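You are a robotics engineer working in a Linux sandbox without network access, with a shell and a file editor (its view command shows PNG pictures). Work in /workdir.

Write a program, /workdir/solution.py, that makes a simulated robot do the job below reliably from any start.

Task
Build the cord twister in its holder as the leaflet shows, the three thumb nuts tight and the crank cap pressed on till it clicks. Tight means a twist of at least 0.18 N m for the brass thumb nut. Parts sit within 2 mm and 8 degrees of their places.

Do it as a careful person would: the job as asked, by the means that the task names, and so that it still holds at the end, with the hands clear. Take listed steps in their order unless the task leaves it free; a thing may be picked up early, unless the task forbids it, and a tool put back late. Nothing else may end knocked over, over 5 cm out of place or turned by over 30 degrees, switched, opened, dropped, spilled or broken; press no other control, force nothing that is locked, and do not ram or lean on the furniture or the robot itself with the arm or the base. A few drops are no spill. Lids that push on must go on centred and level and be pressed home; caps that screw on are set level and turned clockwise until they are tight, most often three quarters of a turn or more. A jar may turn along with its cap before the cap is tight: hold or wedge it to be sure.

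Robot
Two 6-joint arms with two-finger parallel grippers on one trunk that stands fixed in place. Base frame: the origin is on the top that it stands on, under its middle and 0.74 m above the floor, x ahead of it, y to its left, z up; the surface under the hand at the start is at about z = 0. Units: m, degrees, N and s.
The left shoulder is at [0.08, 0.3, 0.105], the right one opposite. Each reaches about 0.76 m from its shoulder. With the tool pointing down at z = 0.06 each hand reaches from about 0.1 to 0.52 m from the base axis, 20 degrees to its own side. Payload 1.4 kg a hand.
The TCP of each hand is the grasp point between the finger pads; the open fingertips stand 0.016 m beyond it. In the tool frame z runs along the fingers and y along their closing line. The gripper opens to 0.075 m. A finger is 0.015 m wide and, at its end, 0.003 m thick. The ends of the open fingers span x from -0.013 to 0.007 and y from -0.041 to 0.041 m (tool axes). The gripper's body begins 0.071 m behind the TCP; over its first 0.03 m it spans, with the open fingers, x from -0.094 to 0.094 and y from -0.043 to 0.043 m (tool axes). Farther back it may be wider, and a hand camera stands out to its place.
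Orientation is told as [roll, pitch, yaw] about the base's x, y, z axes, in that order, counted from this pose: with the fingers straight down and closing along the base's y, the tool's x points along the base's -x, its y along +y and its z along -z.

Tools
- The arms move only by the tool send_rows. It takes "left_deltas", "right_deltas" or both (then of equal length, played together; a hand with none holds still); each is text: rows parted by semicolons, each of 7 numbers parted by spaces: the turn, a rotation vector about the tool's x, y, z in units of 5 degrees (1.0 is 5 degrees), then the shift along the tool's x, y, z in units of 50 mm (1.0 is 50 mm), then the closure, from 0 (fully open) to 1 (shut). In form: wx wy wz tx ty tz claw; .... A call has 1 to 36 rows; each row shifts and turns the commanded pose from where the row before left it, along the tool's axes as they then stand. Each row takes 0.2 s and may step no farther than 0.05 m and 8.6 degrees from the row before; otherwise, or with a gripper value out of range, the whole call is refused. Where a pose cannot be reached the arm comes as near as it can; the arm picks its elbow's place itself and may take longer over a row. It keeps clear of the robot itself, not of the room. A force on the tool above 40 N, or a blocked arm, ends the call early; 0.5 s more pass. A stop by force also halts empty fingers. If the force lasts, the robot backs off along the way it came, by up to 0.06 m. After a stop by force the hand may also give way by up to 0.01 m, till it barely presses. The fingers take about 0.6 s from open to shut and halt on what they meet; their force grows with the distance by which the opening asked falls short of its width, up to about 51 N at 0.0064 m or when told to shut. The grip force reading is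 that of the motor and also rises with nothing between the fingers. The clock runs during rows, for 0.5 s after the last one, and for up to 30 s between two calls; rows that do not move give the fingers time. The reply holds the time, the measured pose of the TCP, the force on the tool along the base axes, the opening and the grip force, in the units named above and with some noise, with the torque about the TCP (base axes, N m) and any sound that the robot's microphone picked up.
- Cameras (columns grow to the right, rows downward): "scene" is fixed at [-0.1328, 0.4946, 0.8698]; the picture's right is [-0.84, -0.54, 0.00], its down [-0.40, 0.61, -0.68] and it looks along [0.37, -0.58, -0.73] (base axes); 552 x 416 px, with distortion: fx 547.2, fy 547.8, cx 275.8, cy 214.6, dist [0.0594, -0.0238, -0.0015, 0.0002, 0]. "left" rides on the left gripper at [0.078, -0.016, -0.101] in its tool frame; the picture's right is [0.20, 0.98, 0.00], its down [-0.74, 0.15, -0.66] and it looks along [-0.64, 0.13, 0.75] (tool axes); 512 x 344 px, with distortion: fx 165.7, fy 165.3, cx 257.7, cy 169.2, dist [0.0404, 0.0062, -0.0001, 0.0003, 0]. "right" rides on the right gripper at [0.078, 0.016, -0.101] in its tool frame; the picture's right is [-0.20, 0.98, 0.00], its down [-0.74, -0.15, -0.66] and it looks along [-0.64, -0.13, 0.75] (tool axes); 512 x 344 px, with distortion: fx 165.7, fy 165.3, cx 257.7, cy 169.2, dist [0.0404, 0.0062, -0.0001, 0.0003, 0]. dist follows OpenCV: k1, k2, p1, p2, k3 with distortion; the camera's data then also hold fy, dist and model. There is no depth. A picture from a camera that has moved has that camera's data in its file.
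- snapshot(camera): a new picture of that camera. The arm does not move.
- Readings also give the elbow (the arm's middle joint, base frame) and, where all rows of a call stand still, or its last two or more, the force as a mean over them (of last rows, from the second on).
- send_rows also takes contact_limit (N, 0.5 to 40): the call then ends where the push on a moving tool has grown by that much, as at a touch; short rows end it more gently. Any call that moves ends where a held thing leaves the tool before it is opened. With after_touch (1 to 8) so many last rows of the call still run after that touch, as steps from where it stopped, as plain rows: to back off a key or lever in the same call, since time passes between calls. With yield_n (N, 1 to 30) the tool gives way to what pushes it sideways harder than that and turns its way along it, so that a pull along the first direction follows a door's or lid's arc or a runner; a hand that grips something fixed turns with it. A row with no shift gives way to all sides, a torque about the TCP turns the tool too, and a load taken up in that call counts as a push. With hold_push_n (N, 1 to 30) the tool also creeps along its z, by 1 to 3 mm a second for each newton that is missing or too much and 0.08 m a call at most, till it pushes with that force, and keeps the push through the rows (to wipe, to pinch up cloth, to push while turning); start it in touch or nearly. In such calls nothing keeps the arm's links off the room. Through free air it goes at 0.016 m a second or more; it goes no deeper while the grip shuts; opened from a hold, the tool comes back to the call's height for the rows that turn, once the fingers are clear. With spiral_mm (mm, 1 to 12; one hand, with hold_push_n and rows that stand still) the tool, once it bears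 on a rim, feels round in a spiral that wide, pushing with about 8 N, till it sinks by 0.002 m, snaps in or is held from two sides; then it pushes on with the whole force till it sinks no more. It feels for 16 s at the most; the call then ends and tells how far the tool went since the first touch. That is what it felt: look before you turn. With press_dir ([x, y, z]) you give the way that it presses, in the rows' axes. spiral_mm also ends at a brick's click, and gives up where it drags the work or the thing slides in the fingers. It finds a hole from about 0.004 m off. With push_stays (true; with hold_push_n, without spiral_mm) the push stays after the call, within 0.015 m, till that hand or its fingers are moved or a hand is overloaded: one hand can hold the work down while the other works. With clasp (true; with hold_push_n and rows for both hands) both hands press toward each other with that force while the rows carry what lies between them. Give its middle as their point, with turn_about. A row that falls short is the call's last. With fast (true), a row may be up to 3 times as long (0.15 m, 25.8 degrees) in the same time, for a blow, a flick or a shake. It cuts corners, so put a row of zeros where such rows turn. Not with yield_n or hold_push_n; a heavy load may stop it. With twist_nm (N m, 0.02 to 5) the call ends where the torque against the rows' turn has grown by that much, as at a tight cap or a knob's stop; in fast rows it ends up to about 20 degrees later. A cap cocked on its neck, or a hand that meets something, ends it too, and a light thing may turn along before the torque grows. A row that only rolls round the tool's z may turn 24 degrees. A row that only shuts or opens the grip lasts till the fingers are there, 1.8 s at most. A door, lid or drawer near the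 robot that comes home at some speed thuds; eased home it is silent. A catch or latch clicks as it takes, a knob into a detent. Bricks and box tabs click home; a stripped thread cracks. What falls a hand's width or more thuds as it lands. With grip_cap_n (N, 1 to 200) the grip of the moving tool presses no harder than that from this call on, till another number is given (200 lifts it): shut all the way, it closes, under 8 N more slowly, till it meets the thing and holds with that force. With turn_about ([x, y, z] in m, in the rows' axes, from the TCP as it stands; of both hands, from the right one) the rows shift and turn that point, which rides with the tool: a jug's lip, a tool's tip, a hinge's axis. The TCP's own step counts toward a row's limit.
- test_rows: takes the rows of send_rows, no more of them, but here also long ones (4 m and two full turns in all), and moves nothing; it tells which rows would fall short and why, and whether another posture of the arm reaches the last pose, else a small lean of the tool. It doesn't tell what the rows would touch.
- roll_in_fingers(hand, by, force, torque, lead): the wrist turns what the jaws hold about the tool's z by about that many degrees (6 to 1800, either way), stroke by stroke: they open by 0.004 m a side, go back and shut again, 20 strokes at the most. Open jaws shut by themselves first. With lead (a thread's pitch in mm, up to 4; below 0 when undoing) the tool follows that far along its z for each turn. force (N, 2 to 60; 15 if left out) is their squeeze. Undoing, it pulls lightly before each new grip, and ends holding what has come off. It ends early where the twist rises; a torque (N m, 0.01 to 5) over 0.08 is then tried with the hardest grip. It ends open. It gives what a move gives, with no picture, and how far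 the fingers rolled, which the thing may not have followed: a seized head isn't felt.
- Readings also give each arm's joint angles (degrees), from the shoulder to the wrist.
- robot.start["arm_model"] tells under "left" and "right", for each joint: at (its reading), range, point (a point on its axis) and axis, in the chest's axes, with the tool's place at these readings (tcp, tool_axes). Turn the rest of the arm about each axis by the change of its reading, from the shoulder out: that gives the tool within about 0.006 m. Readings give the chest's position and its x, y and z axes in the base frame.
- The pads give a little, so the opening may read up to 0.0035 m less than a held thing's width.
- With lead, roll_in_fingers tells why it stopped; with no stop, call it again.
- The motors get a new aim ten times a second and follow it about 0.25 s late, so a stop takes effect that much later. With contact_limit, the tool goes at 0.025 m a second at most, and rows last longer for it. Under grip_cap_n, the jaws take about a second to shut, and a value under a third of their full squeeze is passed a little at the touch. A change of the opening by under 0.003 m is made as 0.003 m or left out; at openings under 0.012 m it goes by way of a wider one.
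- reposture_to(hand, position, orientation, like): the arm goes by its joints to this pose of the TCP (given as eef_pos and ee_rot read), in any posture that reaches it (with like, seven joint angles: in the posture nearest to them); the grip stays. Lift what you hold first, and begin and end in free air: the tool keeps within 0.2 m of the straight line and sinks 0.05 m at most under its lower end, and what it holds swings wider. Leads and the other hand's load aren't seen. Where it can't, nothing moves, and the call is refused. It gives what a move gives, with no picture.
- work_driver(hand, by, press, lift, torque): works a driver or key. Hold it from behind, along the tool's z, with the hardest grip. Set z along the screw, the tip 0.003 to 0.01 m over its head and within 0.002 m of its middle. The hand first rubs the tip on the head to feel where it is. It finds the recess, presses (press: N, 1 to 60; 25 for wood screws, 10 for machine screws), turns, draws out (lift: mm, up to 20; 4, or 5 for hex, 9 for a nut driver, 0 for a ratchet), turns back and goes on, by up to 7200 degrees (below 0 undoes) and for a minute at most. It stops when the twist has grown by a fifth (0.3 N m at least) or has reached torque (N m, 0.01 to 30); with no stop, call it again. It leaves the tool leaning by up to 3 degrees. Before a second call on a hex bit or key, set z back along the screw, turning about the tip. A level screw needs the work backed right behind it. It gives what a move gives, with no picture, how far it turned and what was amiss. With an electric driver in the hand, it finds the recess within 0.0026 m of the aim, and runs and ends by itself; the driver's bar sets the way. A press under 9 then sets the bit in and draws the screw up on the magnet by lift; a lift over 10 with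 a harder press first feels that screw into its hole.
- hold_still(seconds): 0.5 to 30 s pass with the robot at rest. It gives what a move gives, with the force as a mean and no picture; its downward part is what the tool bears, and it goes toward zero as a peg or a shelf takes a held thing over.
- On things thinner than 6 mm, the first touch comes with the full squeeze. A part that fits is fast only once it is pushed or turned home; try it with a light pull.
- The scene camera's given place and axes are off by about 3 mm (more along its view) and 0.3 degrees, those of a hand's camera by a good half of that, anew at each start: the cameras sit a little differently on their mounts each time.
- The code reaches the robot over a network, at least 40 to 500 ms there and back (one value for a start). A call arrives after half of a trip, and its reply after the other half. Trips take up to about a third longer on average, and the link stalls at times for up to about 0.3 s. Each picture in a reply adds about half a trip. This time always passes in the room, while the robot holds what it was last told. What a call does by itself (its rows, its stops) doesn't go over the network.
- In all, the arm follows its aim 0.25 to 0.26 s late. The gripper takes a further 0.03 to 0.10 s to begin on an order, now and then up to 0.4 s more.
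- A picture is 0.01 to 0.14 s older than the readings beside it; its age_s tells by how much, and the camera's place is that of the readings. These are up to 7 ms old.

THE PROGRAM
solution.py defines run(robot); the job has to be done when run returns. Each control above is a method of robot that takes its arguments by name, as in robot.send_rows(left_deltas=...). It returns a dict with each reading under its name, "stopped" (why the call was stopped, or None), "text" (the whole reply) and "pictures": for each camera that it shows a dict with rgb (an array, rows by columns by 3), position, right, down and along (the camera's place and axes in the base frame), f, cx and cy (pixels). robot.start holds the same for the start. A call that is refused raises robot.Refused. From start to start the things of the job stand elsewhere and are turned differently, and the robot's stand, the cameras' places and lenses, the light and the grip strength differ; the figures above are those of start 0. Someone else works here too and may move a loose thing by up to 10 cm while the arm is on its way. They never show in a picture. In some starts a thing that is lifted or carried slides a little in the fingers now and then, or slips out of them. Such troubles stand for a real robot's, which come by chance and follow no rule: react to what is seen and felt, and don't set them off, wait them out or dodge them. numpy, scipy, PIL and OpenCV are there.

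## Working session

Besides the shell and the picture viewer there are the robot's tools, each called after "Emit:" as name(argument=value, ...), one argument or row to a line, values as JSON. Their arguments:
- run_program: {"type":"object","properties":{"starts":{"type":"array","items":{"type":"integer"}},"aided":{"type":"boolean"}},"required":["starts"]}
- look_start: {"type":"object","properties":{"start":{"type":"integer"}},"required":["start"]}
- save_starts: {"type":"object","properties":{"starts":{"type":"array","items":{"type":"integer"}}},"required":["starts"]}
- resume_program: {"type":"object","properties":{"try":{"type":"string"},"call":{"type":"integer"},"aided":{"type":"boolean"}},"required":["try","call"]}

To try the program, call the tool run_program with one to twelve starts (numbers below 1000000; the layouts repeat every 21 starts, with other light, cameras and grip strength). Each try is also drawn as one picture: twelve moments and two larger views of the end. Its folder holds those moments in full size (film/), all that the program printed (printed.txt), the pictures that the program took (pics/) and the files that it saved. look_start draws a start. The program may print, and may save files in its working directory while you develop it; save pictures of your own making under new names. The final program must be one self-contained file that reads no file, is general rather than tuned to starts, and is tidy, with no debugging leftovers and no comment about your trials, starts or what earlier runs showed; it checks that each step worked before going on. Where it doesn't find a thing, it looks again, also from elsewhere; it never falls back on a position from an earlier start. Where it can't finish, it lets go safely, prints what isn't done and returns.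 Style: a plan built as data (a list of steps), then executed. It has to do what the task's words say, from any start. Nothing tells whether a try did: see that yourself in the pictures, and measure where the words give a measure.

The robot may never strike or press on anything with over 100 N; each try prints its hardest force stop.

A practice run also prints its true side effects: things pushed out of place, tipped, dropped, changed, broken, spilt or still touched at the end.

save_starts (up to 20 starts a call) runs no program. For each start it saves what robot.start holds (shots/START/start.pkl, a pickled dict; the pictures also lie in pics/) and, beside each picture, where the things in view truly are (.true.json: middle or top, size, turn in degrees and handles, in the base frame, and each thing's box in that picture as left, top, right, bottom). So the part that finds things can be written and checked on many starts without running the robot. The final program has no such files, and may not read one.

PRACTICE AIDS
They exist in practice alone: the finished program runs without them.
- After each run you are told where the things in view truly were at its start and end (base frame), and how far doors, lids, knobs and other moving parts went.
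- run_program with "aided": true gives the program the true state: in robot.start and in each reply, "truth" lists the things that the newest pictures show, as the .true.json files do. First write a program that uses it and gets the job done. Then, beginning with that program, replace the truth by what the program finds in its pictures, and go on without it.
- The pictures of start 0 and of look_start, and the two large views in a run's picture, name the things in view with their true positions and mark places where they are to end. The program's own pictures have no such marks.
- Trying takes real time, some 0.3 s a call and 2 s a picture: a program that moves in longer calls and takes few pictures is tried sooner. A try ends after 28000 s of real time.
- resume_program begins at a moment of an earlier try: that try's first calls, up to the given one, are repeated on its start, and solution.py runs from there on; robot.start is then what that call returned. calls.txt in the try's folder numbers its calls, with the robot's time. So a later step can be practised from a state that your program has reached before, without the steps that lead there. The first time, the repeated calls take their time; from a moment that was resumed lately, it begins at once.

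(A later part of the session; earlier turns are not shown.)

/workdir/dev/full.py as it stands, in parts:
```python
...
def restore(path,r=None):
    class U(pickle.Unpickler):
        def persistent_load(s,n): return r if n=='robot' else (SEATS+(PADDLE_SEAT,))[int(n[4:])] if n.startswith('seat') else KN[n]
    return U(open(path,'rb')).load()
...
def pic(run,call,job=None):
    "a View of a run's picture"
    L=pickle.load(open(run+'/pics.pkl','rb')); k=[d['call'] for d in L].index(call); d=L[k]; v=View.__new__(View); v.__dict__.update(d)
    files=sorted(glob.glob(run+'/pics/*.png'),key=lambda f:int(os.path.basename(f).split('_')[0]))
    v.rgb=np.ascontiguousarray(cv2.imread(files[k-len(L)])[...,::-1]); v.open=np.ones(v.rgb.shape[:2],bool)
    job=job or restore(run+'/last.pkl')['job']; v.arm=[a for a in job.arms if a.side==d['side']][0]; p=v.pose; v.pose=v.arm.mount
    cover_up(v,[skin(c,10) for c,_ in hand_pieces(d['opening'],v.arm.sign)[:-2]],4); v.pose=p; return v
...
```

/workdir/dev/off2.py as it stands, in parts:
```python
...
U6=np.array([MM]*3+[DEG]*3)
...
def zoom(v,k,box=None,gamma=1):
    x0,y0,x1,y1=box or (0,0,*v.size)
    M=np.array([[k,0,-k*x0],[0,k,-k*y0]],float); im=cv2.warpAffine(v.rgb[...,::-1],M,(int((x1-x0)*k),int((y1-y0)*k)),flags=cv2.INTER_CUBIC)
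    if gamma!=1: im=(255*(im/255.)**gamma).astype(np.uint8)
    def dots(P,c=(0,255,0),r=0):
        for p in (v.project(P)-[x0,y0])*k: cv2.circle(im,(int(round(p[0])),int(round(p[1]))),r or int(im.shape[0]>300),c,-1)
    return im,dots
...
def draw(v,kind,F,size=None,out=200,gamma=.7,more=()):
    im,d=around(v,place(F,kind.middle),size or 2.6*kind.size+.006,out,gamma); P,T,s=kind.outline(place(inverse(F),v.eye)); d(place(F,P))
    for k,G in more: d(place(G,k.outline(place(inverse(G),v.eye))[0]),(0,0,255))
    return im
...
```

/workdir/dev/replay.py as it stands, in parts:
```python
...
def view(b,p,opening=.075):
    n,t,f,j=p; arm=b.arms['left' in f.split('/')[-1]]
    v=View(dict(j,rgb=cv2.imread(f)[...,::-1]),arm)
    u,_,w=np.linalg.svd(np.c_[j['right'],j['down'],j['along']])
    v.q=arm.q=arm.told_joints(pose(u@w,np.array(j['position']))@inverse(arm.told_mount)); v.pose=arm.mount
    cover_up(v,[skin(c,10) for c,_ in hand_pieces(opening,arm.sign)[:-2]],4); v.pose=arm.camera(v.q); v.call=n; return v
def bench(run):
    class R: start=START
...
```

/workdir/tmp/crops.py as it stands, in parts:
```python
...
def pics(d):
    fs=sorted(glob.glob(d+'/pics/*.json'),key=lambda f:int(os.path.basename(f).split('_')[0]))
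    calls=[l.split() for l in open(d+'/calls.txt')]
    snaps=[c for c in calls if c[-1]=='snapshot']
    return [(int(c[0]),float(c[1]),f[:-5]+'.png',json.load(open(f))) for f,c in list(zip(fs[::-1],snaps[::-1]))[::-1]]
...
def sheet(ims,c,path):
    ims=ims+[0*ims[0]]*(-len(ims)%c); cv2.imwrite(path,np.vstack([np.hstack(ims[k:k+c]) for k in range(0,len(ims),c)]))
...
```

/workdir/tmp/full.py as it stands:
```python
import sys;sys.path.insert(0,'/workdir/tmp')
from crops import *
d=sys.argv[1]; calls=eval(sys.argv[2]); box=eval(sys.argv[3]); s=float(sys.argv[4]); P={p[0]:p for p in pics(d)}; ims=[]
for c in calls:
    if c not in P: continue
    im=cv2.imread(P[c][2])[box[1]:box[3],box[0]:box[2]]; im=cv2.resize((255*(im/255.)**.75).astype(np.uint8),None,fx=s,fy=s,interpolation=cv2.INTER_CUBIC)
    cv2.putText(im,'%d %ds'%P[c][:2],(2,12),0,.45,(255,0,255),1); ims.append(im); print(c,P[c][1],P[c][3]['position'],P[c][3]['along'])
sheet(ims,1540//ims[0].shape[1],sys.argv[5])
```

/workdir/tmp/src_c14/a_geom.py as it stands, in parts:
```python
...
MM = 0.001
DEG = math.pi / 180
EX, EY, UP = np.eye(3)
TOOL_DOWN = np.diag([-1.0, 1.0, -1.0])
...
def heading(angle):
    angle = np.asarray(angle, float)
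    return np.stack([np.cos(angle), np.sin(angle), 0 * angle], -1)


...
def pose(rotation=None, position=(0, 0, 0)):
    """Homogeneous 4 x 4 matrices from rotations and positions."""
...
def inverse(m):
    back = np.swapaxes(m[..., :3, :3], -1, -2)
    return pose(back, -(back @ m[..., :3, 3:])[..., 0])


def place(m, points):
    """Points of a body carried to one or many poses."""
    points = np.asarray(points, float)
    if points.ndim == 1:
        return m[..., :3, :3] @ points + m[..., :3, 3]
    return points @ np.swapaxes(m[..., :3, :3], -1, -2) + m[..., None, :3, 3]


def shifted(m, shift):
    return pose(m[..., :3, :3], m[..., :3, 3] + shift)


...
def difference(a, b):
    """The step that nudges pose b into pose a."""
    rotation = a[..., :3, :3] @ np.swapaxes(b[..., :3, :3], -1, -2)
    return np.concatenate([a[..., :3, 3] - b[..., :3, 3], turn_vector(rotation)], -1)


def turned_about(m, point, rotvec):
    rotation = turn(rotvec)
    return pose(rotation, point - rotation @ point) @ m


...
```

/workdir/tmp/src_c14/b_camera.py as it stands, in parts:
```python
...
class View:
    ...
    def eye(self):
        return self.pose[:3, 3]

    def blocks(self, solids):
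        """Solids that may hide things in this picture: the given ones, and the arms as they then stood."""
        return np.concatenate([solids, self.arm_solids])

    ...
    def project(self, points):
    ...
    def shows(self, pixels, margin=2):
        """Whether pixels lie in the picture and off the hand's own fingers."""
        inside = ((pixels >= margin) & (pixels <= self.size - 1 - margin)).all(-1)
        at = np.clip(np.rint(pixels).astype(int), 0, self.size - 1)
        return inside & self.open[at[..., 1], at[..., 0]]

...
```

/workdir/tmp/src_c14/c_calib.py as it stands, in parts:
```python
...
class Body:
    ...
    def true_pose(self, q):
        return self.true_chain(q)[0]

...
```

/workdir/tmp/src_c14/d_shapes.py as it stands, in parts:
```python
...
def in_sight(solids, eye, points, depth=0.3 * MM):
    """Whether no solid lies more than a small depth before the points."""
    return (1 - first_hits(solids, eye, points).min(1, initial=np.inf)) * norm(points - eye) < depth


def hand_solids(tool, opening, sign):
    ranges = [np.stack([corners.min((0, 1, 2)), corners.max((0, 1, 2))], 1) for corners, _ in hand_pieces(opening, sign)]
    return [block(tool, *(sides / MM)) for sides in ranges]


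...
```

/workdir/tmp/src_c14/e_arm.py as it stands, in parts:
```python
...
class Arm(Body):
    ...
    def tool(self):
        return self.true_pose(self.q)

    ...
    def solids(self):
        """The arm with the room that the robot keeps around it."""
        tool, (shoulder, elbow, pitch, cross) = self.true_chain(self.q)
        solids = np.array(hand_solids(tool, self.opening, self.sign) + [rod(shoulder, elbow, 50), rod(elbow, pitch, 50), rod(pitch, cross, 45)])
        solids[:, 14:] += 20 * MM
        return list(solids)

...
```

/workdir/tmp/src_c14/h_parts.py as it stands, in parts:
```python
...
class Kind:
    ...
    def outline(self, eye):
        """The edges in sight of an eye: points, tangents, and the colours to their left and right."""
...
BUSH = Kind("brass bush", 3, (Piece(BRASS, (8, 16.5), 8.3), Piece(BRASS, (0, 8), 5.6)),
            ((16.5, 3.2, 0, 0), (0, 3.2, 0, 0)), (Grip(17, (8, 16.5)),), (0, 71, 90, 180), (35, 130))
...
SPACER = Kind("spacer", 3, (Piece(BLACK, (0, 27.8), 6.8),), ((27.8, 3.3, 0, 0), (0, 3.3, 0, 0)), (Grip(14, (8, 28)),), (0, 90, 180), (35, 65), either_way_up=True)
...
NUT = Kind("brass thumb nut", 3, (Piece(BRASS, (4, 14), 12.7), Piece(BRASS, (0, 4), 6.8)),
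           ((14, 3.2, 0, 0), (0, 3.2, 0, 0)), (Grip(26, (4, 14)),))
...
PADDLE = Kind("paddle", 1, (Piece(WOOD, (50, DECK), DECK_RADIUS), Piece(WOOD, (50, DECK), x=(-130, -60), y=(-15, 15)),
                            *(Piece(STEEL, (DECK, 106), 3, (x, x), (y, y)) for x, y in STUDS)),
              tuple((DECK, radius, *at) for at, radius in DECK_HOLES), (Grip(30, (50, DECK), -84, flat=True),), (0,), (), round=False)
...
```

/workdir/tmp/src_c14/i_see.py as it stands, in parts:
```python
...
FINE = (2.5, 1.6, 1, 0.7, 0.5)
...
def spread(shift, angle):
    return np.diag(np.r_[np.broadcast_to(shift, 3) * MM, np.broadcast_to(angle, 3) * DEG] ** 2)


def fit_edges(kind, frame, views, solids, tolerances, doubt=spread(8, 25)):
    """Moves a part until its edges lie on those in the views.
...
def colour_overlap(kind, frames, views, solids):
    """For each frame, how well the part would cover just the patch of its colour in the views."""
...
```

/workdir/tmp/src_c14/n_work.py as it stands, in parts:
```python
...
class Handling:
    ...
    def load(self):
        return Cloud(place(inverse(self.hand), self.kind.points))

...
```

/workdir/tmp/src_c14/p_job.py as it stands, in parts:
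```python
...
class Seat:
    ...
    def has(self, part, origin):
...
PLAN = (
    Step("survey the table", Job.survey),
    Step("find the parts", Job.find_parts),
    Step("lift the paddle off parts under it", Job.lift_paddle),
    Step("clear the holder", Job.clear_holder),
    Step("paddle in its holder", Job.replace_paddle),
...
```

View /workdir/tmp/a.png

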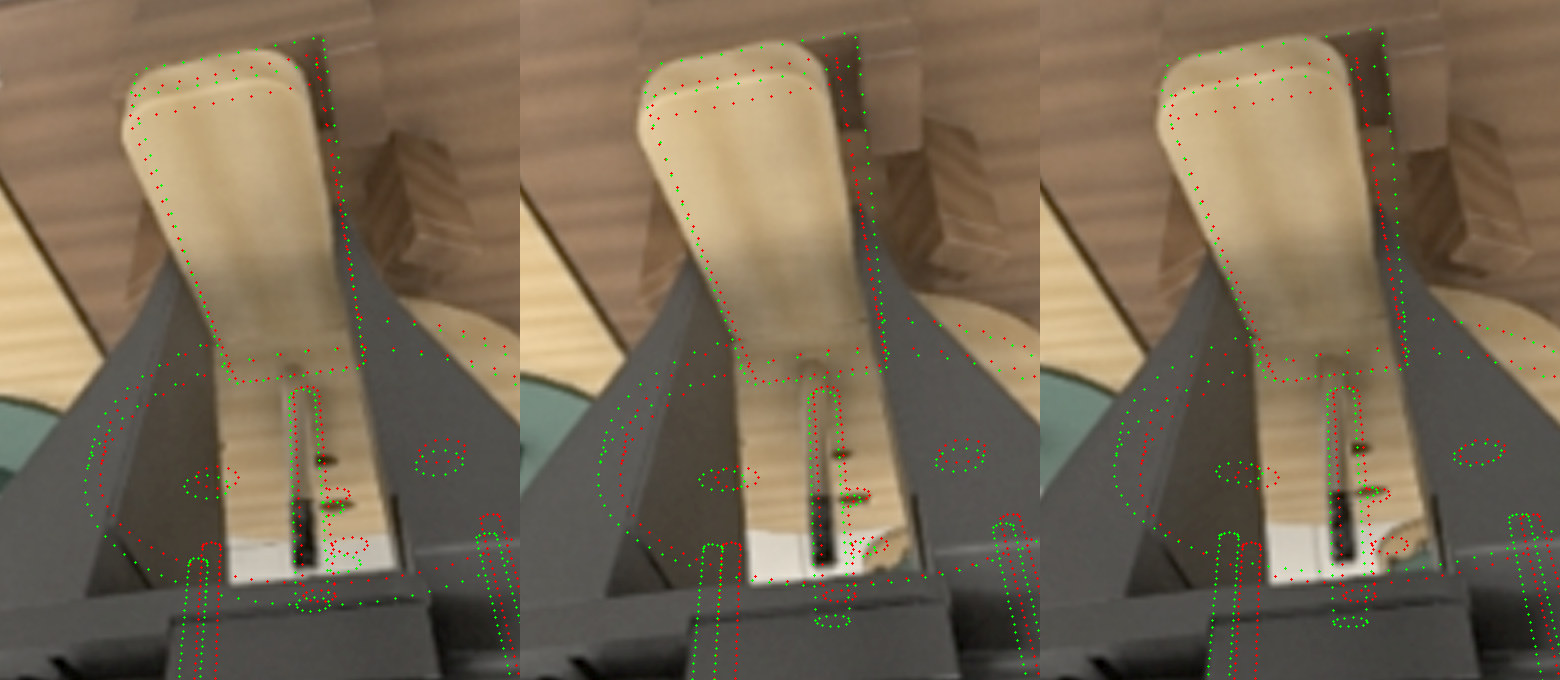

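```bash
cd /workdir; cat > tmp/t151.py <<'E'
import sys;sys.path.insert(0,'/workdir/dev')
from replay import *
def scan(b,v,tool,hand,tag):
    F=tool@inverse(hand); axes=np.kron(np.eye(2),tool[:3,:3]); up=spread((0,0,1.5),(0,0,1.5)); R=[]
    for droop in range(-5,31,5):
        S=turned_about(F,tool[:3,3],droop*DEG*F[:3,1])
        G,e,_=fit_edges(PADDLE,S,[v],b.solids(b.paddle),(4,)+FINE,axes@spread((4,.6,4),(.7,2.8,.7))@axes.T+up)
        d=difference(tool,G@hand); R.append((e,G)); print(tag,droop,'%.3f'%e,np.r_[F[:3,:3].T@d[:3],F[:3,:3].T@d[3:]]/U6)
    G=max(R,key=lambda r:r[0])[1]
    im,d=zoom(v,4,(190,90,320,260),.7); d(place(G,PADDLE.outline(place(inverse(G),v.eye))[0]),(0,255,0),1); return im
b=bench('051_start167'); ims=[]
for c in (159,193,209):
    v=view(b,b.pics[c],.028); tool=v.arm.true_pose(v.q)
    if c==159: hand=inverse(shifted(b.origin,25*MM*UP))@tool
    ims.append(scan(b,v,tool,hand,c))
sheet(ims,3)
E
python3 tmp/t151.py
```

```text
159 -5 0.249 [ 3.36 -0.44 -1.51  0.02  2.72  1.51]
159 0 0.248 [ 3.34 -0.4  -1.55 -0.01  2.62  1.53]
159 5 0.264 [ 6.21 -0.04 -3.63  0.33 -7.2   2.08]
159 10 0.264 [ 6.21 -0.05 -3.59  0.28 -7.21  2.09]
159 15 0.236 [  3.2   -0.05  -2.99  -1.35 -13.21   1.88]
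159 20 0.239 [  5.79  -0.19  -4.44  -1.41 -18.44   1.98]
159 25 0.241 [  7.15  -0.3   -3.56  -2.05 -22.24   1.87]
159 30 0.228 [  3.78  -0.04  -3.26  -2.62 -30.07   2.48]
193 -5 0.252 [  9.79  -1.87 -10.36  -0.9   -4.06   2.92]
193 0 0.252 [ 9.   -1.85 -9.03 -1.04 -3.54  2.99]
193 5 0.247 [  8.59  -1.75 -11.92  -0.94  -5.42   3.  ]
193 10 0.242 [  8.08  -1.3   -7.72  -0.52 -13.23   3.77]
193 15 0.239 [  8.01  -1.19  -8.09  -1.03 -16.33   3.68]
193 20 0.237 [  8.89  -1.21  -8.68  -1.16 -19.65   3.83]
193 25 0.237 [  4.91  -0.95  -7.03  -2.68 -29.23   4.08]
193 30 0.237 [  4.84  -1.21  -6.08  -3.47 -31.22   4.1 ]
209 -5 0.231 [ 11.11  -2.58 -13.24  -0.72  -6.94   3.42]
209 0 0.239 [ 12.97  -2.83 -12.56  -0.99  -6.18   3.35]
209 5 0.237 [ 11.12  -2.34 -11.35  -0.32 -12.54   3.71]
209 10 0.235 [ 10.75  -2.3  -10.98  -0.98 -13.16   3.73]
209 15 0.239 [  9.57  -2.05 -10.82  -1.3  -16.18   3.93]
209 20 0.230 [  9.07  -1.99  -9.62  -0.67 -21.29   3.74]
209 25 0.226 [  5.56  -1.39  -7.97  -1.76 -26.44   3.68]
209 30 0.219 [  8.04  -1.88  -7.3   -1.71 -31.49   3.96]
```

View /workdir/tmp/a.png

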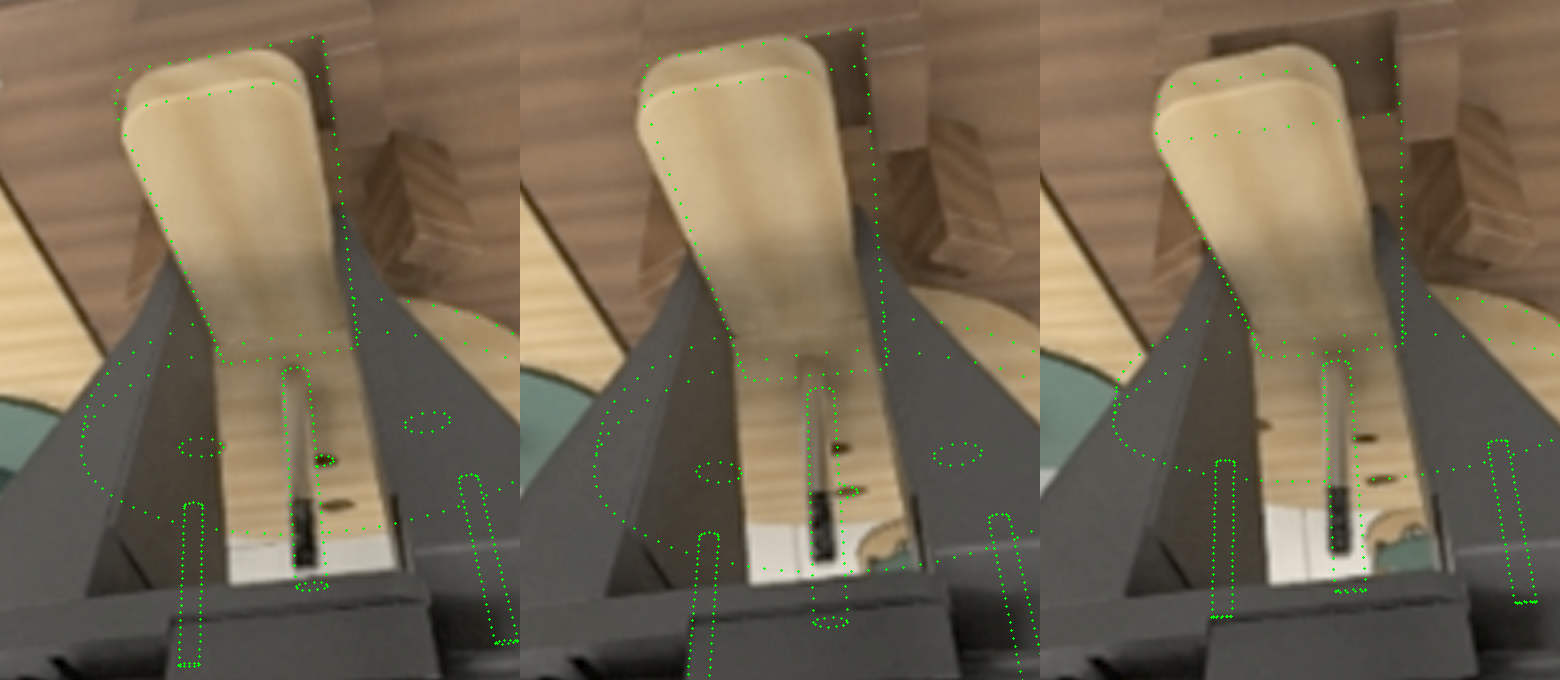

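```bash
cd /workdir; for f in runs/047_*/out.txt; do awk -v f=$f '/STEP/{s=$5" "$6" "$7} /confirm/{c=$0} /EMPTY/{e=1} /FILLED/{if(!e){sub(/.*confirm/,"",c); printf "%s %s | %s %s %.2f %s %s %s %s | %s\n", substr(f,15,3), s, $4,$5,$6,$7,$8,$9,$10, c}; e=0; c=""}' $f; done | sed 's/cpu[0-9]*//' | sort -k2,2 | cut -c1-110; cat dev/fake.py | head -120
```

```text
108 bush 2  | True ov0.90 0.58 [ 0.6 0.1 -1.1] |  ov0.58 T[-0.1  0.2  0.3] t0
112 bush 1  | True ov0.91 0.73 [ 0.9 -0.1 -0.3] |  ov0.76 T[-1.1  1.1  0.3] t0
112 bush 2  | True ov0.92 0.65 [-0.5 0.3 -0.8]  |  ov0.76 T[1.1 0.2 0.3] t0
117 bush 1  | True ov0.91 0.66 [ 0.6 0.3 -1. |  ov0.68 T[-1.1 -0.   0.3] t0
117 bush 3  | True ov0.89 0.69 [ 0. -0.5 -0.6] |  ov0.63 T[-0.1 -0.2  0.3] t0
119 bush 3  | True ov0.90 0.73 [-0.4 -0.3 -0.7]  |  ov0.80 T[ 1.  -0.3  0.3] t0
120 bush 1  | True ov0.92 0.68 [ 0.8 0.2 -0.7] |  ov0.69 T[-2.1 -0.   0.3] t0
120 bush 2  | True ov0.90 0.73 [ 0.3 0.2 -0.4] |  ov0.73 T[-1.1  0.2  0.3] t0
121 bush 2  | True ov0.90 0.72 [-0.3 0.2 -0.5]  |  ov0.73 T[0.9 0.1 0.3] t0
124 bush 2  | True ov0.91 0.71 [ 0.3 0.5 -0.5] |  ov0.71 T[-0.1 -0.8  0.3] t0
125 bush 2  | True ov0.85 0.72 [ 0.8 0.4 -0.5] |  ov0.73 T[-0.1 -0.9  0.3] t0
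107 cover   | False ov0.00 0.13 [ 0.3 -0.5 -1.8] | 
107 cover   | False ov0.00 0.14 [-0.2 -0.5 1. ] | 
107 cover   | False ov0.00 0.16 [ 0.4 0.5 -1.5] | 
107 cover   | False ov0.00 0.17 [-0.7 0.1 0.5]  |  ov0.75 T[ 1.   0.  -0.1] t0
107 cover   | False ov0.01 0.16 [-0.9 0.6 0.1]  | 
107 cover   | False ov0.01 0.18 [-1.2 0.2 0.3]  | 
120 cover   | True ov0.92 0.31 [-0.6 -0. 0.8]  |  ov0.96 T[ 0.  -0.   0.5] t0
105 crank cap  | False ov0.08 0.06 [-202.8 89. -122. ] |  ov0.68 T[-0.1  2.6  0.8] t5
112 crank   | True ov0.73 0.65 [-0.4 -0.5 0.7]  |  ov0.72 T[1.  3.6 1.8] t5
113 crank   | True ov0.75 0.57 [-0.4 -0.4 0.1]  |  ov0.65 T[0.1 3.6 1.8] t5
117 crank   | False ov0.55 0.36 [-1.2 -2.1 0.8]  |  ov0.66 T[3.  2.6 1.8] t5
124 crank   | False ov0.00 0.12 [-0.9 -0.5 -1.3]  |  ov0.85 T[ 0.  -0.1  0. ] t0
125 crank cap  | True ov0.74 0.68 [ 0.6 -1.1 0.2] |  ov0.91 T[ 1.   1.  -1.9] t1
113 drive gear  | True ov0.82 0.55 [-0.7 1.2 -0.2]  |  ov0.81 T[ 1.1 -0.   0. ] t0
119 drive gear  | True ov0.87 0.59 [-0.1 0.5 -0.7]  |  ov0.94 T[1.1 1.  0. ] t0
105 pinion 2  | True ov0.81 0.60 [-2.4 1.2 0.2]  |  ov0.80 T[ 1.1 -0.8 -0.1] t0
107 pinion 3  | True ov0.82 0.55 [-0.4 -0.7 0.3]  |  ov0.30 T[-0.1  0.8 -0.1] t0
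113 pinion 3  | True ov0.76 0.54 [-3.3 0.6 1.5]  |  ov0.87 T[ 1.   0.9 -0.1] t0
117 pinion 1  | True ov0.77 0.57 [-0. 1.4 0.2]  |  ov0.89 T[-0.  -1.1 -0.1] t0
119 pinion 2  | True ov0.81 0.52 [-0. 1.6 0.7]  |  ov0.79 T[ 1.1  0.1 -0.1] t0
119 pinion 3  | False ov0.01 0.12 [1.7 2.1 2.7]  | 
121 pinion 3  | False ov0.00 0.12 [ 0.9 -0.2 3.7] |  ov0.42 T[ 0.9 -0.8 -0.1] t0
121 pinion 3  | False ov0.11 0.12 [-1.8 -1.2 3.4]  | 
123 pinion 1  | True ov0.69 0.52 [ 0. -0.3 1.3] |  ov0.88 T[-0.  -0.1 -0.1] t0
123 pinion 3  | False ov0.06 0.13 [-2. -1.5 1.8]  |  ov0.86 T[ 1.1 -0.9 -0.1] t0
124 pinion 3  | True ov0.85 0.65 [-0.5 -0.8 -0.2]  |  ov0.92 T[ 1.   0.9 -0.1] t0
125 pinion 1  | False ov0.07 0.11 [1.7 0.8 3.3]  |  ov0.87 T[ 0.9 -0.3  0.3] t0
107 spacer 1  | True ov0.66 0.53 [ 0.4 -0.3 1.3] |  ov0.78 T[-0.   0.  -0.1] t0
112 spacer 2  | True ov0.76 0.63 [-0.2 -0.5 0.1]  |  ov0.72 T[ 0.   1.  -0.1] t0
113 spacer 1  | True ov0.64 0.43 [-0. -0.1 0.2]  |  ov0.74 T[ 1.   0.  -0.1] t0
121 spacer 1  | True ov0.77 0.66 [-0. -0.3 0.2]  |  ov0.92 T[ 0.1  1.  -0.1] t0
123 spacer 2  | True ov0.81 0.68 [-0.3 -0.4 0.1]  |  ov0.88 T[ 1.  -0.  -0.1] t0
105 thumb nut 3 | True ov0.91 0.76 [-0.3 -0.2 0.3]  |  ov0.75 T[-0.   0.1 -0.5] t0
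108 thumb nut 1 | True ov0.89 0.68 [-0.2 0.6 0.1]  |  ov0.92 T[ 1.  -1.  -0.5] t0
108 thumb nut 2 | True ov0.90 0.67 [ 0.1 0.8 -0.6] |  ov0.73 T[ 0.  -1.1 -0.5] t0
117 thumb nut 2 | True ov0.90 0.68 [-0.4 0.2 0.9]  |  ov0.94 T[ 1.   0.  -0.5] t0
120 thumb nut 1 | True ov0.89 0.71 [-0.8 0.2 -0.2]  |  ov0.92 T[-0.   1.1 -0.5] t0
121 thumb nut 3 | False ov0.00 0.02 [-0.1 -0.3 0.6]  | 
121 thumb nut 3 | False ov0.00 0.02 [-0.6 1.2 1.7]  | 
121 thumb nut 3 | False ov0.00 0.03 [-0.7 -0.2 -0. ] | 
121 thumb nut 3 | False ov0.00 0.03 [0.4 0.5 0.4]  | 
121 thumb nut 3 | False ov0.00 0.04 [0.4 0.6 1.7]  | 
121 thumb nut 3 | False ov0.00 0.04 [0.5 1.9 2. ] | 
121 thumb nut 3 | False ov0.51 0.22 [ 0.5 -0.5 -0.7] |  ov0.72 T[ 1.  -0.1  5.5] t180
124 thumb nut 3 | True ov0.90 0.74 [0. 0.1 0.3]  |  ov0.74 T[ 1.  -0.1 -0.5] t0
125 thumb nut 1 | True ov0.88 0.70 [-0.4 -0.3 -1. ] |  ov0.95 T[ 0.9 -1.1 -0.5] t0
125 thumb nut 2 | True ov0.87 0.76 [0.7 0.7 2.2]  |  ov0.93 T[-0.   0.  -0.5] t0
"dry runs without physics or pictures: python dev/fake.py BENCH[,BENCH..] seed drop_prob [v]"
import sys;sys.path.insert(0,'/workdir/dev')
from full import *
import types
class Fake:
    class Refused(Exception): pass
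    def __init__(s,b,seed,drop,verbose):
        s.start=b.start; s.rng=np.random.default_rng(seed); s.drop=drop; s.t=0; s.n=0; s.v=verbose; s.b=b; s.notes=[]
        s.true=[Part(PADDLE,b.origin.copy())]+true_parts(b.truth,b.M); s.fixed=b.room+b.supports; s.home=b.origin.copy()
        s.S={a.side:dict(a=a,cmd=a.told_pose(a.parked),op=.075,held=None,cap=200,fuse=None) for a in b.arms}
    def log(s,*a):
        if s.v or a[0] in('TROUBLE','HIT','DROP','FAILED','SHOVE'): print('%4d %5.0f'%(s.n,s.t),*a,flush=True)
    def solids(s,*wo): return np.array(sum((p.solids for p in s.true if p not in wo and not any(p is x['held'] for x in s.S.values())),s.fixed))
    def near(s,kind,p,r):
        c=[t for t in s.true if t.kind is kind and norm(t.heart-p)<r]; return min(c,key=lambda t:norm(t.heart-p)) if c else None
    def fall(s,p):
        for k in range(300):
            if p.kind is PADDLE: R=axis_turn(2,s.rng.normal(0,.2))@p.frame[:3,:3]
            else: R=axis_turn(2,s.rng.uniform(0,7))@(axis_turn(0,90*DEG*s.rng.choice((0,0,1,-1))) if p.kind is CRANK else axis_turn(1,s.rng.choice(p.kind.rests)*DEG))
            xy=p.heart*(1,1,0)+s.rng.normal(0,.025+k*.0003,3)*(1,1,0); F=pose(R,xy-R@p.kind.heart); S=s.solids(p)
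            top=.2-min(first_hits(S,xy+.2*UP,(xy-.8*UP)[None]).min(),.2) if s.rng.random()<.9 else .01*(signed_distance(S,xy+.005*UP).min()<0)
            F[2,3]+=top-place(F,p.kind.points)[:,2].min(); P=place(F,p.kind.points)
            if signed_distance(S,P).min()>-.5*MM and signed_distance(S,P[P[:,2]<top+MM]).min(1).max()<1.5*MM and xy[0]>.03 and top<.105: p.frame=F; return
    def send_rows(s,fast=False,grip_cap_n=None,**kw):
        (key,text),=kw.items(); side=key[:-7]; X=s.S[side]; a=X['a']; rows=np.array([r.split() for r in text.split(';')],float); s.n+=1; s.t+=.7; stopped=None; extra=''
        assert len(rows)<=36 and np.isfinite(rows).all() and norm(rows[:,:3]).max()*5<(25.8 if fast else 8.6) and norm(rows[:,3:6]).max()<1.001 and 0<=rows[:,6].min()<=rows[:,6].max()<=1
        X['cap']=grip_cap_n or X['cap']; Q=[]
        for v in rows:
            s.t+=.2; c=X['cmd']@pose(turn(v[:3]*ROW_TURN),v[3:6]*ROW_SHIFT); q=a.told_joints(c)
            if not a.slack(q)>-3*DEG: extra='out of reach'; s.log('TROUBLE','reach',q/DEG); break
            X['cmd']=c; tool=a.true_pose(q); want=(1-v[6])*.075
            if X['held']: X['held'].frame=tool@X['rel']
            if X['held'] and want>X['op']:
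                p=X['held']; X['held']=None; X['fuse']=None
                for seat in SEATS+(PADDLE_SEAT,):
                    F=min(seat.frames(s.home),key=lambda F:norm(difference(F,p.frame)))
                    if seat.kind is p.kind and norm((F-realigned(p.kind,F,p.frame))[:3,3]*(1,1,.4))<6*MM: p.frame=shifted(F,-5.5*MM*UP*(X['cap']<60 and p.kind is NUT)); break
                else:
                    if tilt_of(p.frame)>.02 or p.frame[2,3]<.05: p.frame=at_rest(p.kind,p.frame,s.solids(p))
            if not X['held'] and want<X['op'] and want==0:
                line=place(tool,np.array([[x,y,z] for y in np.arange(-X['op']/2,X['op']/2,.0005) for x in(-.005,0,.005) for z in(0,.005,.010,.014)]))
                for p in sorted(s.true,key=lambda p:-(signed_distance(p.solids,line).min(1)<0).sum()):
                    y=place(inverse(tool),line[signed_distance(p.solids,line).min(1)<0])[:,1]
                    if len(y): X.update(held=p,rel=inverse(tool)@p.frame,op=np.ptp(y)-.001,from_=p.heart,fuse=s.rng.uniform(.04,.25) if s.rng.random()<s.drop else None); break
            if not X['held']: X['op']=want
            Q.append(q)
            if X['held'] and X['fuse'] and norm(X['held'].heart-X['from_'])>X['fuse']:
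                p=X['held']; X.update(held=None,op=0,fuse=None); s.fall(p); s.log('DROP',desc(p)); stopped='stopped: the held thing left the tool'; break
        if X['held'] and X['held'].kind is CAP and X['held'].frame[2,3]<.123: extra+='\nheard: snap'
        if Q and len(rows)>1:
            S=s.solids(); room=a.clearance(np.array(Q),S,X['op'])
            if room.min()<-2.5*MM and not(X['held'] and len(rows)<20 and X['held'].heart[2]>.045):
                if X['op']==0 and not X['held']:
                    tip=place(tool,(0,0,.016)); p=min(s.true[1:],key=lambda p:norm(p.heart-tip)); way=unit((tool[:3,3]-a.true_pose(Q[0])[:3,3])*(1,1,0))
                    if norm((tool-a.true_pose(Q[0]))[:2,3])>.008 and norm(p.heart-tip)<.07: p.frame=at_rest(p.kind,shifted(p.frame,((tip-p.heart)@way+(p.kind.lead.span+4)*MM)*way),s.solids(p))
                else: s.log('HIT',side,'%.1f'%(room.min()/MM),len(rows),X['held'] and sn(X['held'].kind),loc(tool[:3,3]))
        c=X['cmd']; eu=Rotation.from_matrix(c[:3,:3]@TOOL_DOWN).as_euler('xyz',degrees=True)
        return {'stopped':stopped,'text':extra,side+'_eef_pos':c[:3,3],side+'_ee_rot':eu,side+'_opening':X['op'],side+'_ft_torque':[0,0,.45 if X['cap']==46 else .06],side+'_finger_force':50}
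W={}
def patch():
    def look(arm):
        W['r'].n+=1; v=View.__new__(View); v.arm=arm; v.q=arm.q; v.pose=arm.camera(arm.q); return v
    Arm.look=look; aim0=Arm.aim
    Arm.aim=lambda s,tool,push=(0,0,0),point=(0,0,0):(aim0(s,tool,push,point),aim0(s,shifted(tool,np.clip(push,-1.2,0)*MM)))[1]
    ti=Handling.turn_in; me=Handling.mesh_in
    def mesh(s,seat): s.hover(20,12); s.lower(force=3)
    object.__setattr__(DRIVE_SEAT,'method',mesh)
    def fe(kind,frame,views,solids,tol,doubt=None):
        t=W['r'].near(kind,place(frame,kind.heart),.012); return (t.frame.copy() if t else frame),.8*bool(t),spread(.4,.5)
    sol.turned_to_holes=lambda F,*a:F; sol.fit_edges=fe; sol.register=lambda *a:None; sol.tooth_phase=lambda *a:(0.,1.)
    sol.colour_overlap=lambda kind,F,*a:np.array([.9*bool(W['r'].near(kind,place(F[0],kind.heart),.004))])
    sol.appraised=lambda kind,F,*a:Part(kind,*fe(kind,F,0,0,0)[:2]); sol.find_paddle=lambda *a:(W['r'].true[0].frame.copy(),1)
    def ident(colour,p,views,solids):
        c=[t for t in W['r'].true if t.kind.lead.colour==colour and norm(t.heart-p)<.025]
        if not c or not views: return Part([k for k in KINDS if k.lead.colour==colour][0],pose(position=p),0)
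        t=min(c,key=lambda t:norm(t.heart-p)); return Part(t.kind,t.frame.copy(),.8)
    sol.identify=ident
    def search(b,views):
        r=W['r']
        for t in r.true[1:]:
            if t.kind in b.missing() and sum(angle_between(t.heart-v.eye,v.pose[:3,2])<.9 and norm(t.heart-v.eye)<.4 and in_sight(r.solids(t),v.eye,t.heart[None],.002)[0] for v in views)>1: b.admit(Part(t.kind,t.frame.copy(),.8))
    Bench.search=search
    def mv(m): return m and '%s %s c%.1f g%s o%d to %s t%d'%(desc(m.part),m.arm.side,m.cost,m.grip.width,m.opening/MM,loc(m.goal[:3,3]),tilt_of(m.goal)/DEG)
    def pl(s,o,x,t,*a):
        W['r'].log('PLAN',mv(o[0]) or 'NONE '+desc(s.part),'direct' if o[1] else 'relay','%.0fs'%t); W['r'].notes.append(sn(s.kind)[:2]+('%.0f'%o[0].cost+'r'*(not o[1]) if o[0] else 'X'))
    hook(Planner,'towards',pl)
    hook(Planner,'shove',lambda s,o,x,t:W['r'].log('SHOVE',desc(s.part),o and (o[0].side,o[2]/MM),'%.0fs'%t))
    hook(Handling,'hold_aside',lambda s,o,x,t:W['r'].notes.append('LIFT'+s.arm.side[0]))
    hook(Handling,'screw_down',lambda s,o,x,t,a:W['r'].notes.append('%s%d'%(s.arm.side[0],a/DEG+.5)))
    sol.print=lambda *a:W['r'].log('TROUBLE',*a)
def dry(n,seed=0,drop=0,v=False):
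    b=undump('/workdir/tmp/bench_%s.pkl'%n,views=False); b.__class__=Job; b.handling=b.lifted=None; b.pinion_phase=0; b.last_try=(None,None); G['job']=b; r=W['r']=Fake(b,seed,drop,v); t0=time.process_time()
    for a in b.arms: a.robot=r; a.read=a.command
    b.parts=[b.paddle]+[Part(t.kind,t.frame.copy(),.8) for t in r.true[1:]]; ok=True
    for step in PLAN[2:]:
        r.log('STEP',step.name)
        try: carry_out(b,step)
        except Exception as e: ok=False; r.log('FAILED',step.name,e if isinstance(e,Unfinished) else traceback.format_exc()[-900:]); save(dict(job=types.SimpleNamespace(),true=r.true),'/workdir/tmp/fake_last.pkl'); b.give_up(); break
    print('==',n,seed,ok,len(r.true)-1,'t%d cpu%d'%(r.t,time.process_time()-t0),*r.notes,flush=True); return b,r
if __name__=='__main__':
    patch()
    for n in sys.argv[1].split(','): dry(n,int(sys.argv[2]),float(sys.argv[3]),len(sys.argv)>4)
```

```bash
cd /workdir; cat > tmp/t152.py <<'E'
import sys;sys.path.insert(0,'/workdir/dev')
from full import *
def score(kind,goal,V,S):
    F,e,_=fit_edges(kind,goal,V,S,FINE,spread((1,1,3),2)); o=colour_overlap(kind,F[None],V,S)[0]
    return (e+o)/2,o,np.abs(F-goal)[:3,3].max()/MM
for run in sorted(glob.glob('runs/047_*')):
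    step=None; L=None
    for l in open(run+'/out.txt'):
        w=l.split()
        if len(w)>3 and w[2]=='STEP': step=int(w[3][1:])
        if 'FILLED True' in l and PLAN[step].seat.kind in (BUSH,SPACER,NUT):
            n=int(w[0]); L=L or pickle.load(open(run+'/pics.pkl','rb')); job=restore(run+'/s%d.pkl'%(step+1))['job']; seat=PLAN[step].seat
            V=[pic(run,c,job) for c in [d['call'] for d in L if d['call']<=n][-3:]]
            part=[p for p in job.parts if p.seated and seat.has(p,job.origin)][0]; S=job.solids(part)
            N=np.array([score(part.kind,shifted(part.frame,(15.7 if seat.kind is NUT else 9.8)*MM*heading(a)),V,S) for a in np.arange(8)*np.pi/4])
            t=score(part.kind,part.frame,V,S); print(run[-3:],PLAN[step].name,'true %.2f %.2f %.1f'%t,'| off',' '.join('%.2f/%.1f'%(s,d) for s,o,d in N))
E
python3 tmp/t152.py &
cat > tmp/t153.py <<'E'
import sys;sys.path.insert(0,'/workdir/dev')
from full import *
rng=np.random.default_rng(0)
for run in sorted(glob.glob('runs/047_*'))[:8]:
    for l in open(run+'/out.txt'):
        if 'PADDLE True' in l:
            n=int(l.split()[0]); L=pickle.load(open(run+'/pics.pkl','rb')); job=restore(run+'/s5.pkl')['job']
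            V=[pic(run,c,job) for c in [d['call'] for d in L if d['call']<=n][-3:]]; T=job.origin; tool=T@pose(TOOL_DOWN,(-.084,0,.061))
            H=np.array(hand_solids(tool,.03,1)); H[:,14:]+=.02
            for v in V: v.arm_solids=H
            for droop in (0,4,11,18):
                t0=time.process_time(); F=shifted(turned_about(T,tool[:3,3],-droop*DEG*T[:3,1]),rng.normal(0,(4,1,4))*MM*(droop>0))
                R=[fit_edges(PADDLE,turned_about(F,tool[:3,3],d*DEG*F[:3,1]),V,job.solids(job.paddle),(6,4)+FINE,spread(6,6)) for d in (-4,3,10,17)]
                G,e,_=max(R,key=lambda r:r[1]); C=pose(position=(0,0,.055)); print(run[-3:],droop,np.round([r[1] for r in R],2).tolist(),difference(T@C,G@C)/U6,'%.1fs'%(time.process_time()-t0))
E
python3 tmp/t153.py; wait
```

```text
105 0 [0.25, 0.25, 0.25, 0.24] [ 3.5  4.1 -7.6 -0.7 -4.2 -0.3] 1.1s
105 4 [0.25, 0.25, 0.25, 0.24] [ 1.8  1.1 -3.8 -1.  -2.1 -0.4] 1.0s
105 11 [0.24, 0.25, 0.25, 0.25] [ 1.5  1.  -3.  -0.6 -1.8 -0.3] 0.8s
105 18 [0.24, 0.25, 0.25, 0.25] [ 3.9  4.1 -6.1 -0.4 -2.8 -1.1] 0.8s
113 0 [0.25, 0.25, 0.25, 0.24] [ 1.4  0.3 -0.8 -0.1 -0.8 -0.4] 0.8s
113 4 [0.25, 0.25, 0.25, 0.24] [ 1.6  0.5 -1.4 -0.2 -1.1 -0.4] 0.8s
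113 11 [0.25, 0.25, 0.25, 0.25] [ 1.2  0.1 -0.1  0.1 -0.5 -0.3] 0.8s
113 18 [0.24, 0.24, 0.25, 0.25] [ 1.2  0.1 -0.2 -0.  -0.6 -0.4] 0.8s
117 0 [0.27, 0.27, 0.26, 0.22] [ 0.2  0.   0.1 -0.3 -0.6 -0.2] 0.9s
117 4 [0.27, 0.27, 0.27, 0.23] [ 0.2  0.   0.1 -0.3 -0.6 -0.2] 1.1s
117 11 [0.24, 0.27, 0.27, 0.27] [ 0.2  0.   0.1 -0.3 -0.6 -0.2] 1.1s
117 18 [0.25, 0.24, 0.24, 0.27] [ 0.2  0.4  0.3 -0.8 -1.  -0.4] 1.1s
120 0 [0.26, 0.25, 0.25, 0.23] [ 1.  -0.5 -1.4 -0.  -0.7  0.4] 1.1s
120 4 [0.24, 0.26, 0.25, 0.23] [ 0.9 -0.5 -1.4 -0.  -0.7 -0.1] 1.1s
120 11 [0.24, 0.24, 0.26, 0.25] [ 0.9 -0.5 -1.2 -0.1 -0.7 -0.2] 1.0s
120 18 [0.24, 0.24, 0.25, 0.25] [ 0.9 -0.5 -1.  -0.1 -0.5  8.7] 1.0s
105 thumb nut 3 on its stud true 0.83 0.91 0.9 | off 0.15/0.6 0.18/0.7 0.16/0.6 0.19/1.7 0.16/1.5 0.16/1.2 0.18/0.4 0.18/0.6
107 spacer 1 true 0.61 0.68 1.1 | off 0.16/1.5 0.12/1.3 0.14/1.3 0.20/1.0 0.23/2.3 0.13/1.3 0.14/0.8 0.29/1.9
108 bush 2 true 0.72 0.87 1.5 | off 0.32/3.6 0.34/3.2 0.25/2.0 0.20/1.0 0.20/1.2 0.31/1.7 0.23/1.1 0.30/2.3
108 thumb nut 1 on its stud true 0.78 0.89 0.4 | off 0.16/0.7 0.18/1.6 0.19/0.6 0.20/1.1 0.14/1.1 0.13/0.3 0.17/0.2 0.18/0.5
108 thumb nut 2 on its stud true 0.77 0.89 0.7 | off 0.16/0.7 0.18/1.7 0.21/0.8 0.19/0.7 0.17/0.5 0.16/0.8 0.17/0.6 0.16/0.2
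112 bush 1 true 0.82 0.91 1.0 | off 0.28/1.6 0.23/1.5 0.22/2.8 0.22/1.7 0.17/0.4 0.14/1.0 0.25/2.7 0.30/3.0
112 bush 2 true 0.74 0.83 0.7 | off 0.30/2.4 0.24/1.5 0.24/1.3 0.30/2.2 0.33/1.8 0.19/0.8 0.24/1.7 0.27/2.3
112 spacer 2 true 0.66 0.69 1.1 | off 0.17/1.7 0.21/2.5 0.17/1.4 0.18/2.2 0.13/1.7 0.21/1.4 0.24/2.0 0.25/2.2
113 spacer 1 true 0.54 0.64 0.6 | off 0.19/2.2 0.20/1.3 0.19/1.2 0.19/2.2 0.15/1.6 0.21/2.5 0.23/1.8 0.19/1.6
117 bush 1 true 0.77 0.86 0.5 | off 0.23/2.3 0.30/1.6 0.26/1.7 0.23/1.4 0.18/1.0 0.19/0.6 0.21/1.0 0.20/0.1
117 bush 3 true 0.77 0.85 0.7 | off 0.24/1.5 0.22/1.6 0.17/1.2 0.17/0.5 0.20/1.2 0.20/0.6 0.22/1.3 0.24/2.3
117 thumb nut 2 on its stud true 0.77 0.87 1.0 | off 0.14/0.5 0.16/1.2 0.18/1.9 0.17/0.7 0.17/0.9 0.16/0.7 0.16/1.4 0.15/0.6
119 bush 3 true 0.81 0.89 2.0 | off 0.15/1.2 0.18/0.9 0.21/1.8 0.27/1.7 0.29/2.0 0.31/1.6 0.25/1.3 0.13/0.6
120 bush 1 true 0.78 0.89 0.9 | off 0.29/2.4 0.33/3.8 0.28/2.7 0.22/1.4 0.19/0.7 0.27/1.6 0.21/0.5 0.17/1.2
120 bush 2 true 0.80 0.86 0.4 | off 0.26/1.5 0.21/1.6 0.20/1.0 0.16/0.8 0.18/1.6 0.14/0.8 0.25/2.2 0.24/2.2
120 thumb nut 1 on its stud true 0.80 0.90 1.5 | off 0.13/1.2 0.18/1.4 0.16/0.3 0.18/0.4 0.16/1.8 0.14/1.0 0.16/1.1 0.16/0.8
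121 bush 2 true 0.79 0.86 0.3 | off 0.21/2.3 0.21/1.0 0.24/1.9 0.22/0.8 0.15/0.9 0.16/0.6 0.24/2.4 0.25/2.5
121 spacer 1 true 0.70 0.75 0.8 | off 0.22/1.7 0.13/0.5 0.14/2.0 0.15/1.6 0.12/2.8 0.14/0.9 0.23/1.2 0.28/3.6
123 spacer 2 true 0.73 0.79 2.1 | off 0.08/1.8 0.11/1.1 0.24/1.8 0.36/2.2 0.20/0.7 0.22/1.6 0.25/2.1 0.16/1.6
124 bush 2 true 0.78 0.84 1.0 | off 0.34/2.4 0.22/1.1 0.23/1.0 0.19/1.6 0.16/0.4 0.13/0.6 0.21/1.5 0.27/1.8
124 thumb nut 3 on its stud true 0.81 0.88 0.6 | off 0.17/1.9 0.18/1.2 0.18/0.6 0.16/1.0 0.16/1.3 0.17/0.9 0.16/0.8 0.21/1.4
125 bush 2 true 0.77 0.79 1.7 | off 0.31/2.9 0.27/1.0 0.25/1.6 0.17/0.7 0.16/1.7 0.18/1.3 0.33/2.4 0.26/1.8
125 thumb nut 1 on its stud true 0.80 0.90 1.1 | off 0.16/0.9 0.16/0.4 0.16/0.3 0.16/0.4 0.15/0.5 0.17/1.5 0.16/1.9 0.15/1.2
125 thumb nut 2 on its stud true 0.81 0.86 2.2 | off 0.16/0.5 0.17/0.6 0.27/2.3 0.22/2.8 0.17/1.2 0.14/0.6 0.13/0.5 0.18/0.6
```

```bash
cd /workdir; cat > tmp/t153.py <<'E'
import sys;sys.path.insert(0,'/workdir/dev')
from full import *
rng=np.random.default_rng(0); ims=[]
def seen_share(F,v,S):
    local,_,_=PADDLE.outline(place(inverse(F),v.eye)); P=place(F,local)
    return '%d/%d'%((v.shows(v.project(P))&in_sight(v.blocks(S),v.eye,P,1.5*MM)).sum(),len(P))
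for run in sorted(glob.glob('runs/047_*'))[:8]:
    for l in open(run+'/out.txt'):
        if 'PADDLE True' in l:
            n=int(l.split()[0]); L=pickle.load(open(run+'/pics.pkl','rb')); job=restore(run+'/s5.pkl')['job']
            V=[pic(run,c,job) for c in [d['call'] for d in L if d['call']<=n][-3:]]; T=job.origin; tool=T@pose(TOOL_DOWN,(-.084,0,.061)); S=job.solids(job.paddle)
            print(run,[seen_share(T,v,S) for v in V],fit_edges(PADDLE,T,V,S,(6,4)+FINE,spread(6,6))[1])
            for pad in (0,.02):
                H=np.array(hand_solids(tool,.03,1)); H[:,14:]+=pad
                for v in V: v.arm_solids=H
                print(pad,[seen_share(T,v,S) for v in V])
            ims+=[draw(v,PADDLE,T,.26,380) for v in V]
sheet(ims[:12],4)
E
python3 tmp/t153.py
```

```text
runs/047_start105 ['317/416', '354/428', '339/430'] 0.4675581640821827
0 ['57/416', '183/428', '123/430']
0.02 ['0/416', '51/428', '26/430']
runs/047_start113 ['326/415', '356/428', '278/438'] 0.4474918032837163
0 ['40/415', '185/428', '31/438']
0.02 ['0/415', '55/428', '0/438']
runs/047_start117 ['326/410', '340/420', '349/415'] 0.4862321005982406
0 ['7/410', '144/420', '216/415']
0.02 ['0/410', '38/420', '78/415']
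runs/047_start120 ['336/394', '335/417', '395/422'] 0.5044425029744108
0 ['0/394', '176/417', '182/422']
0.02 ['0/394', '54/417', '48/422']
```

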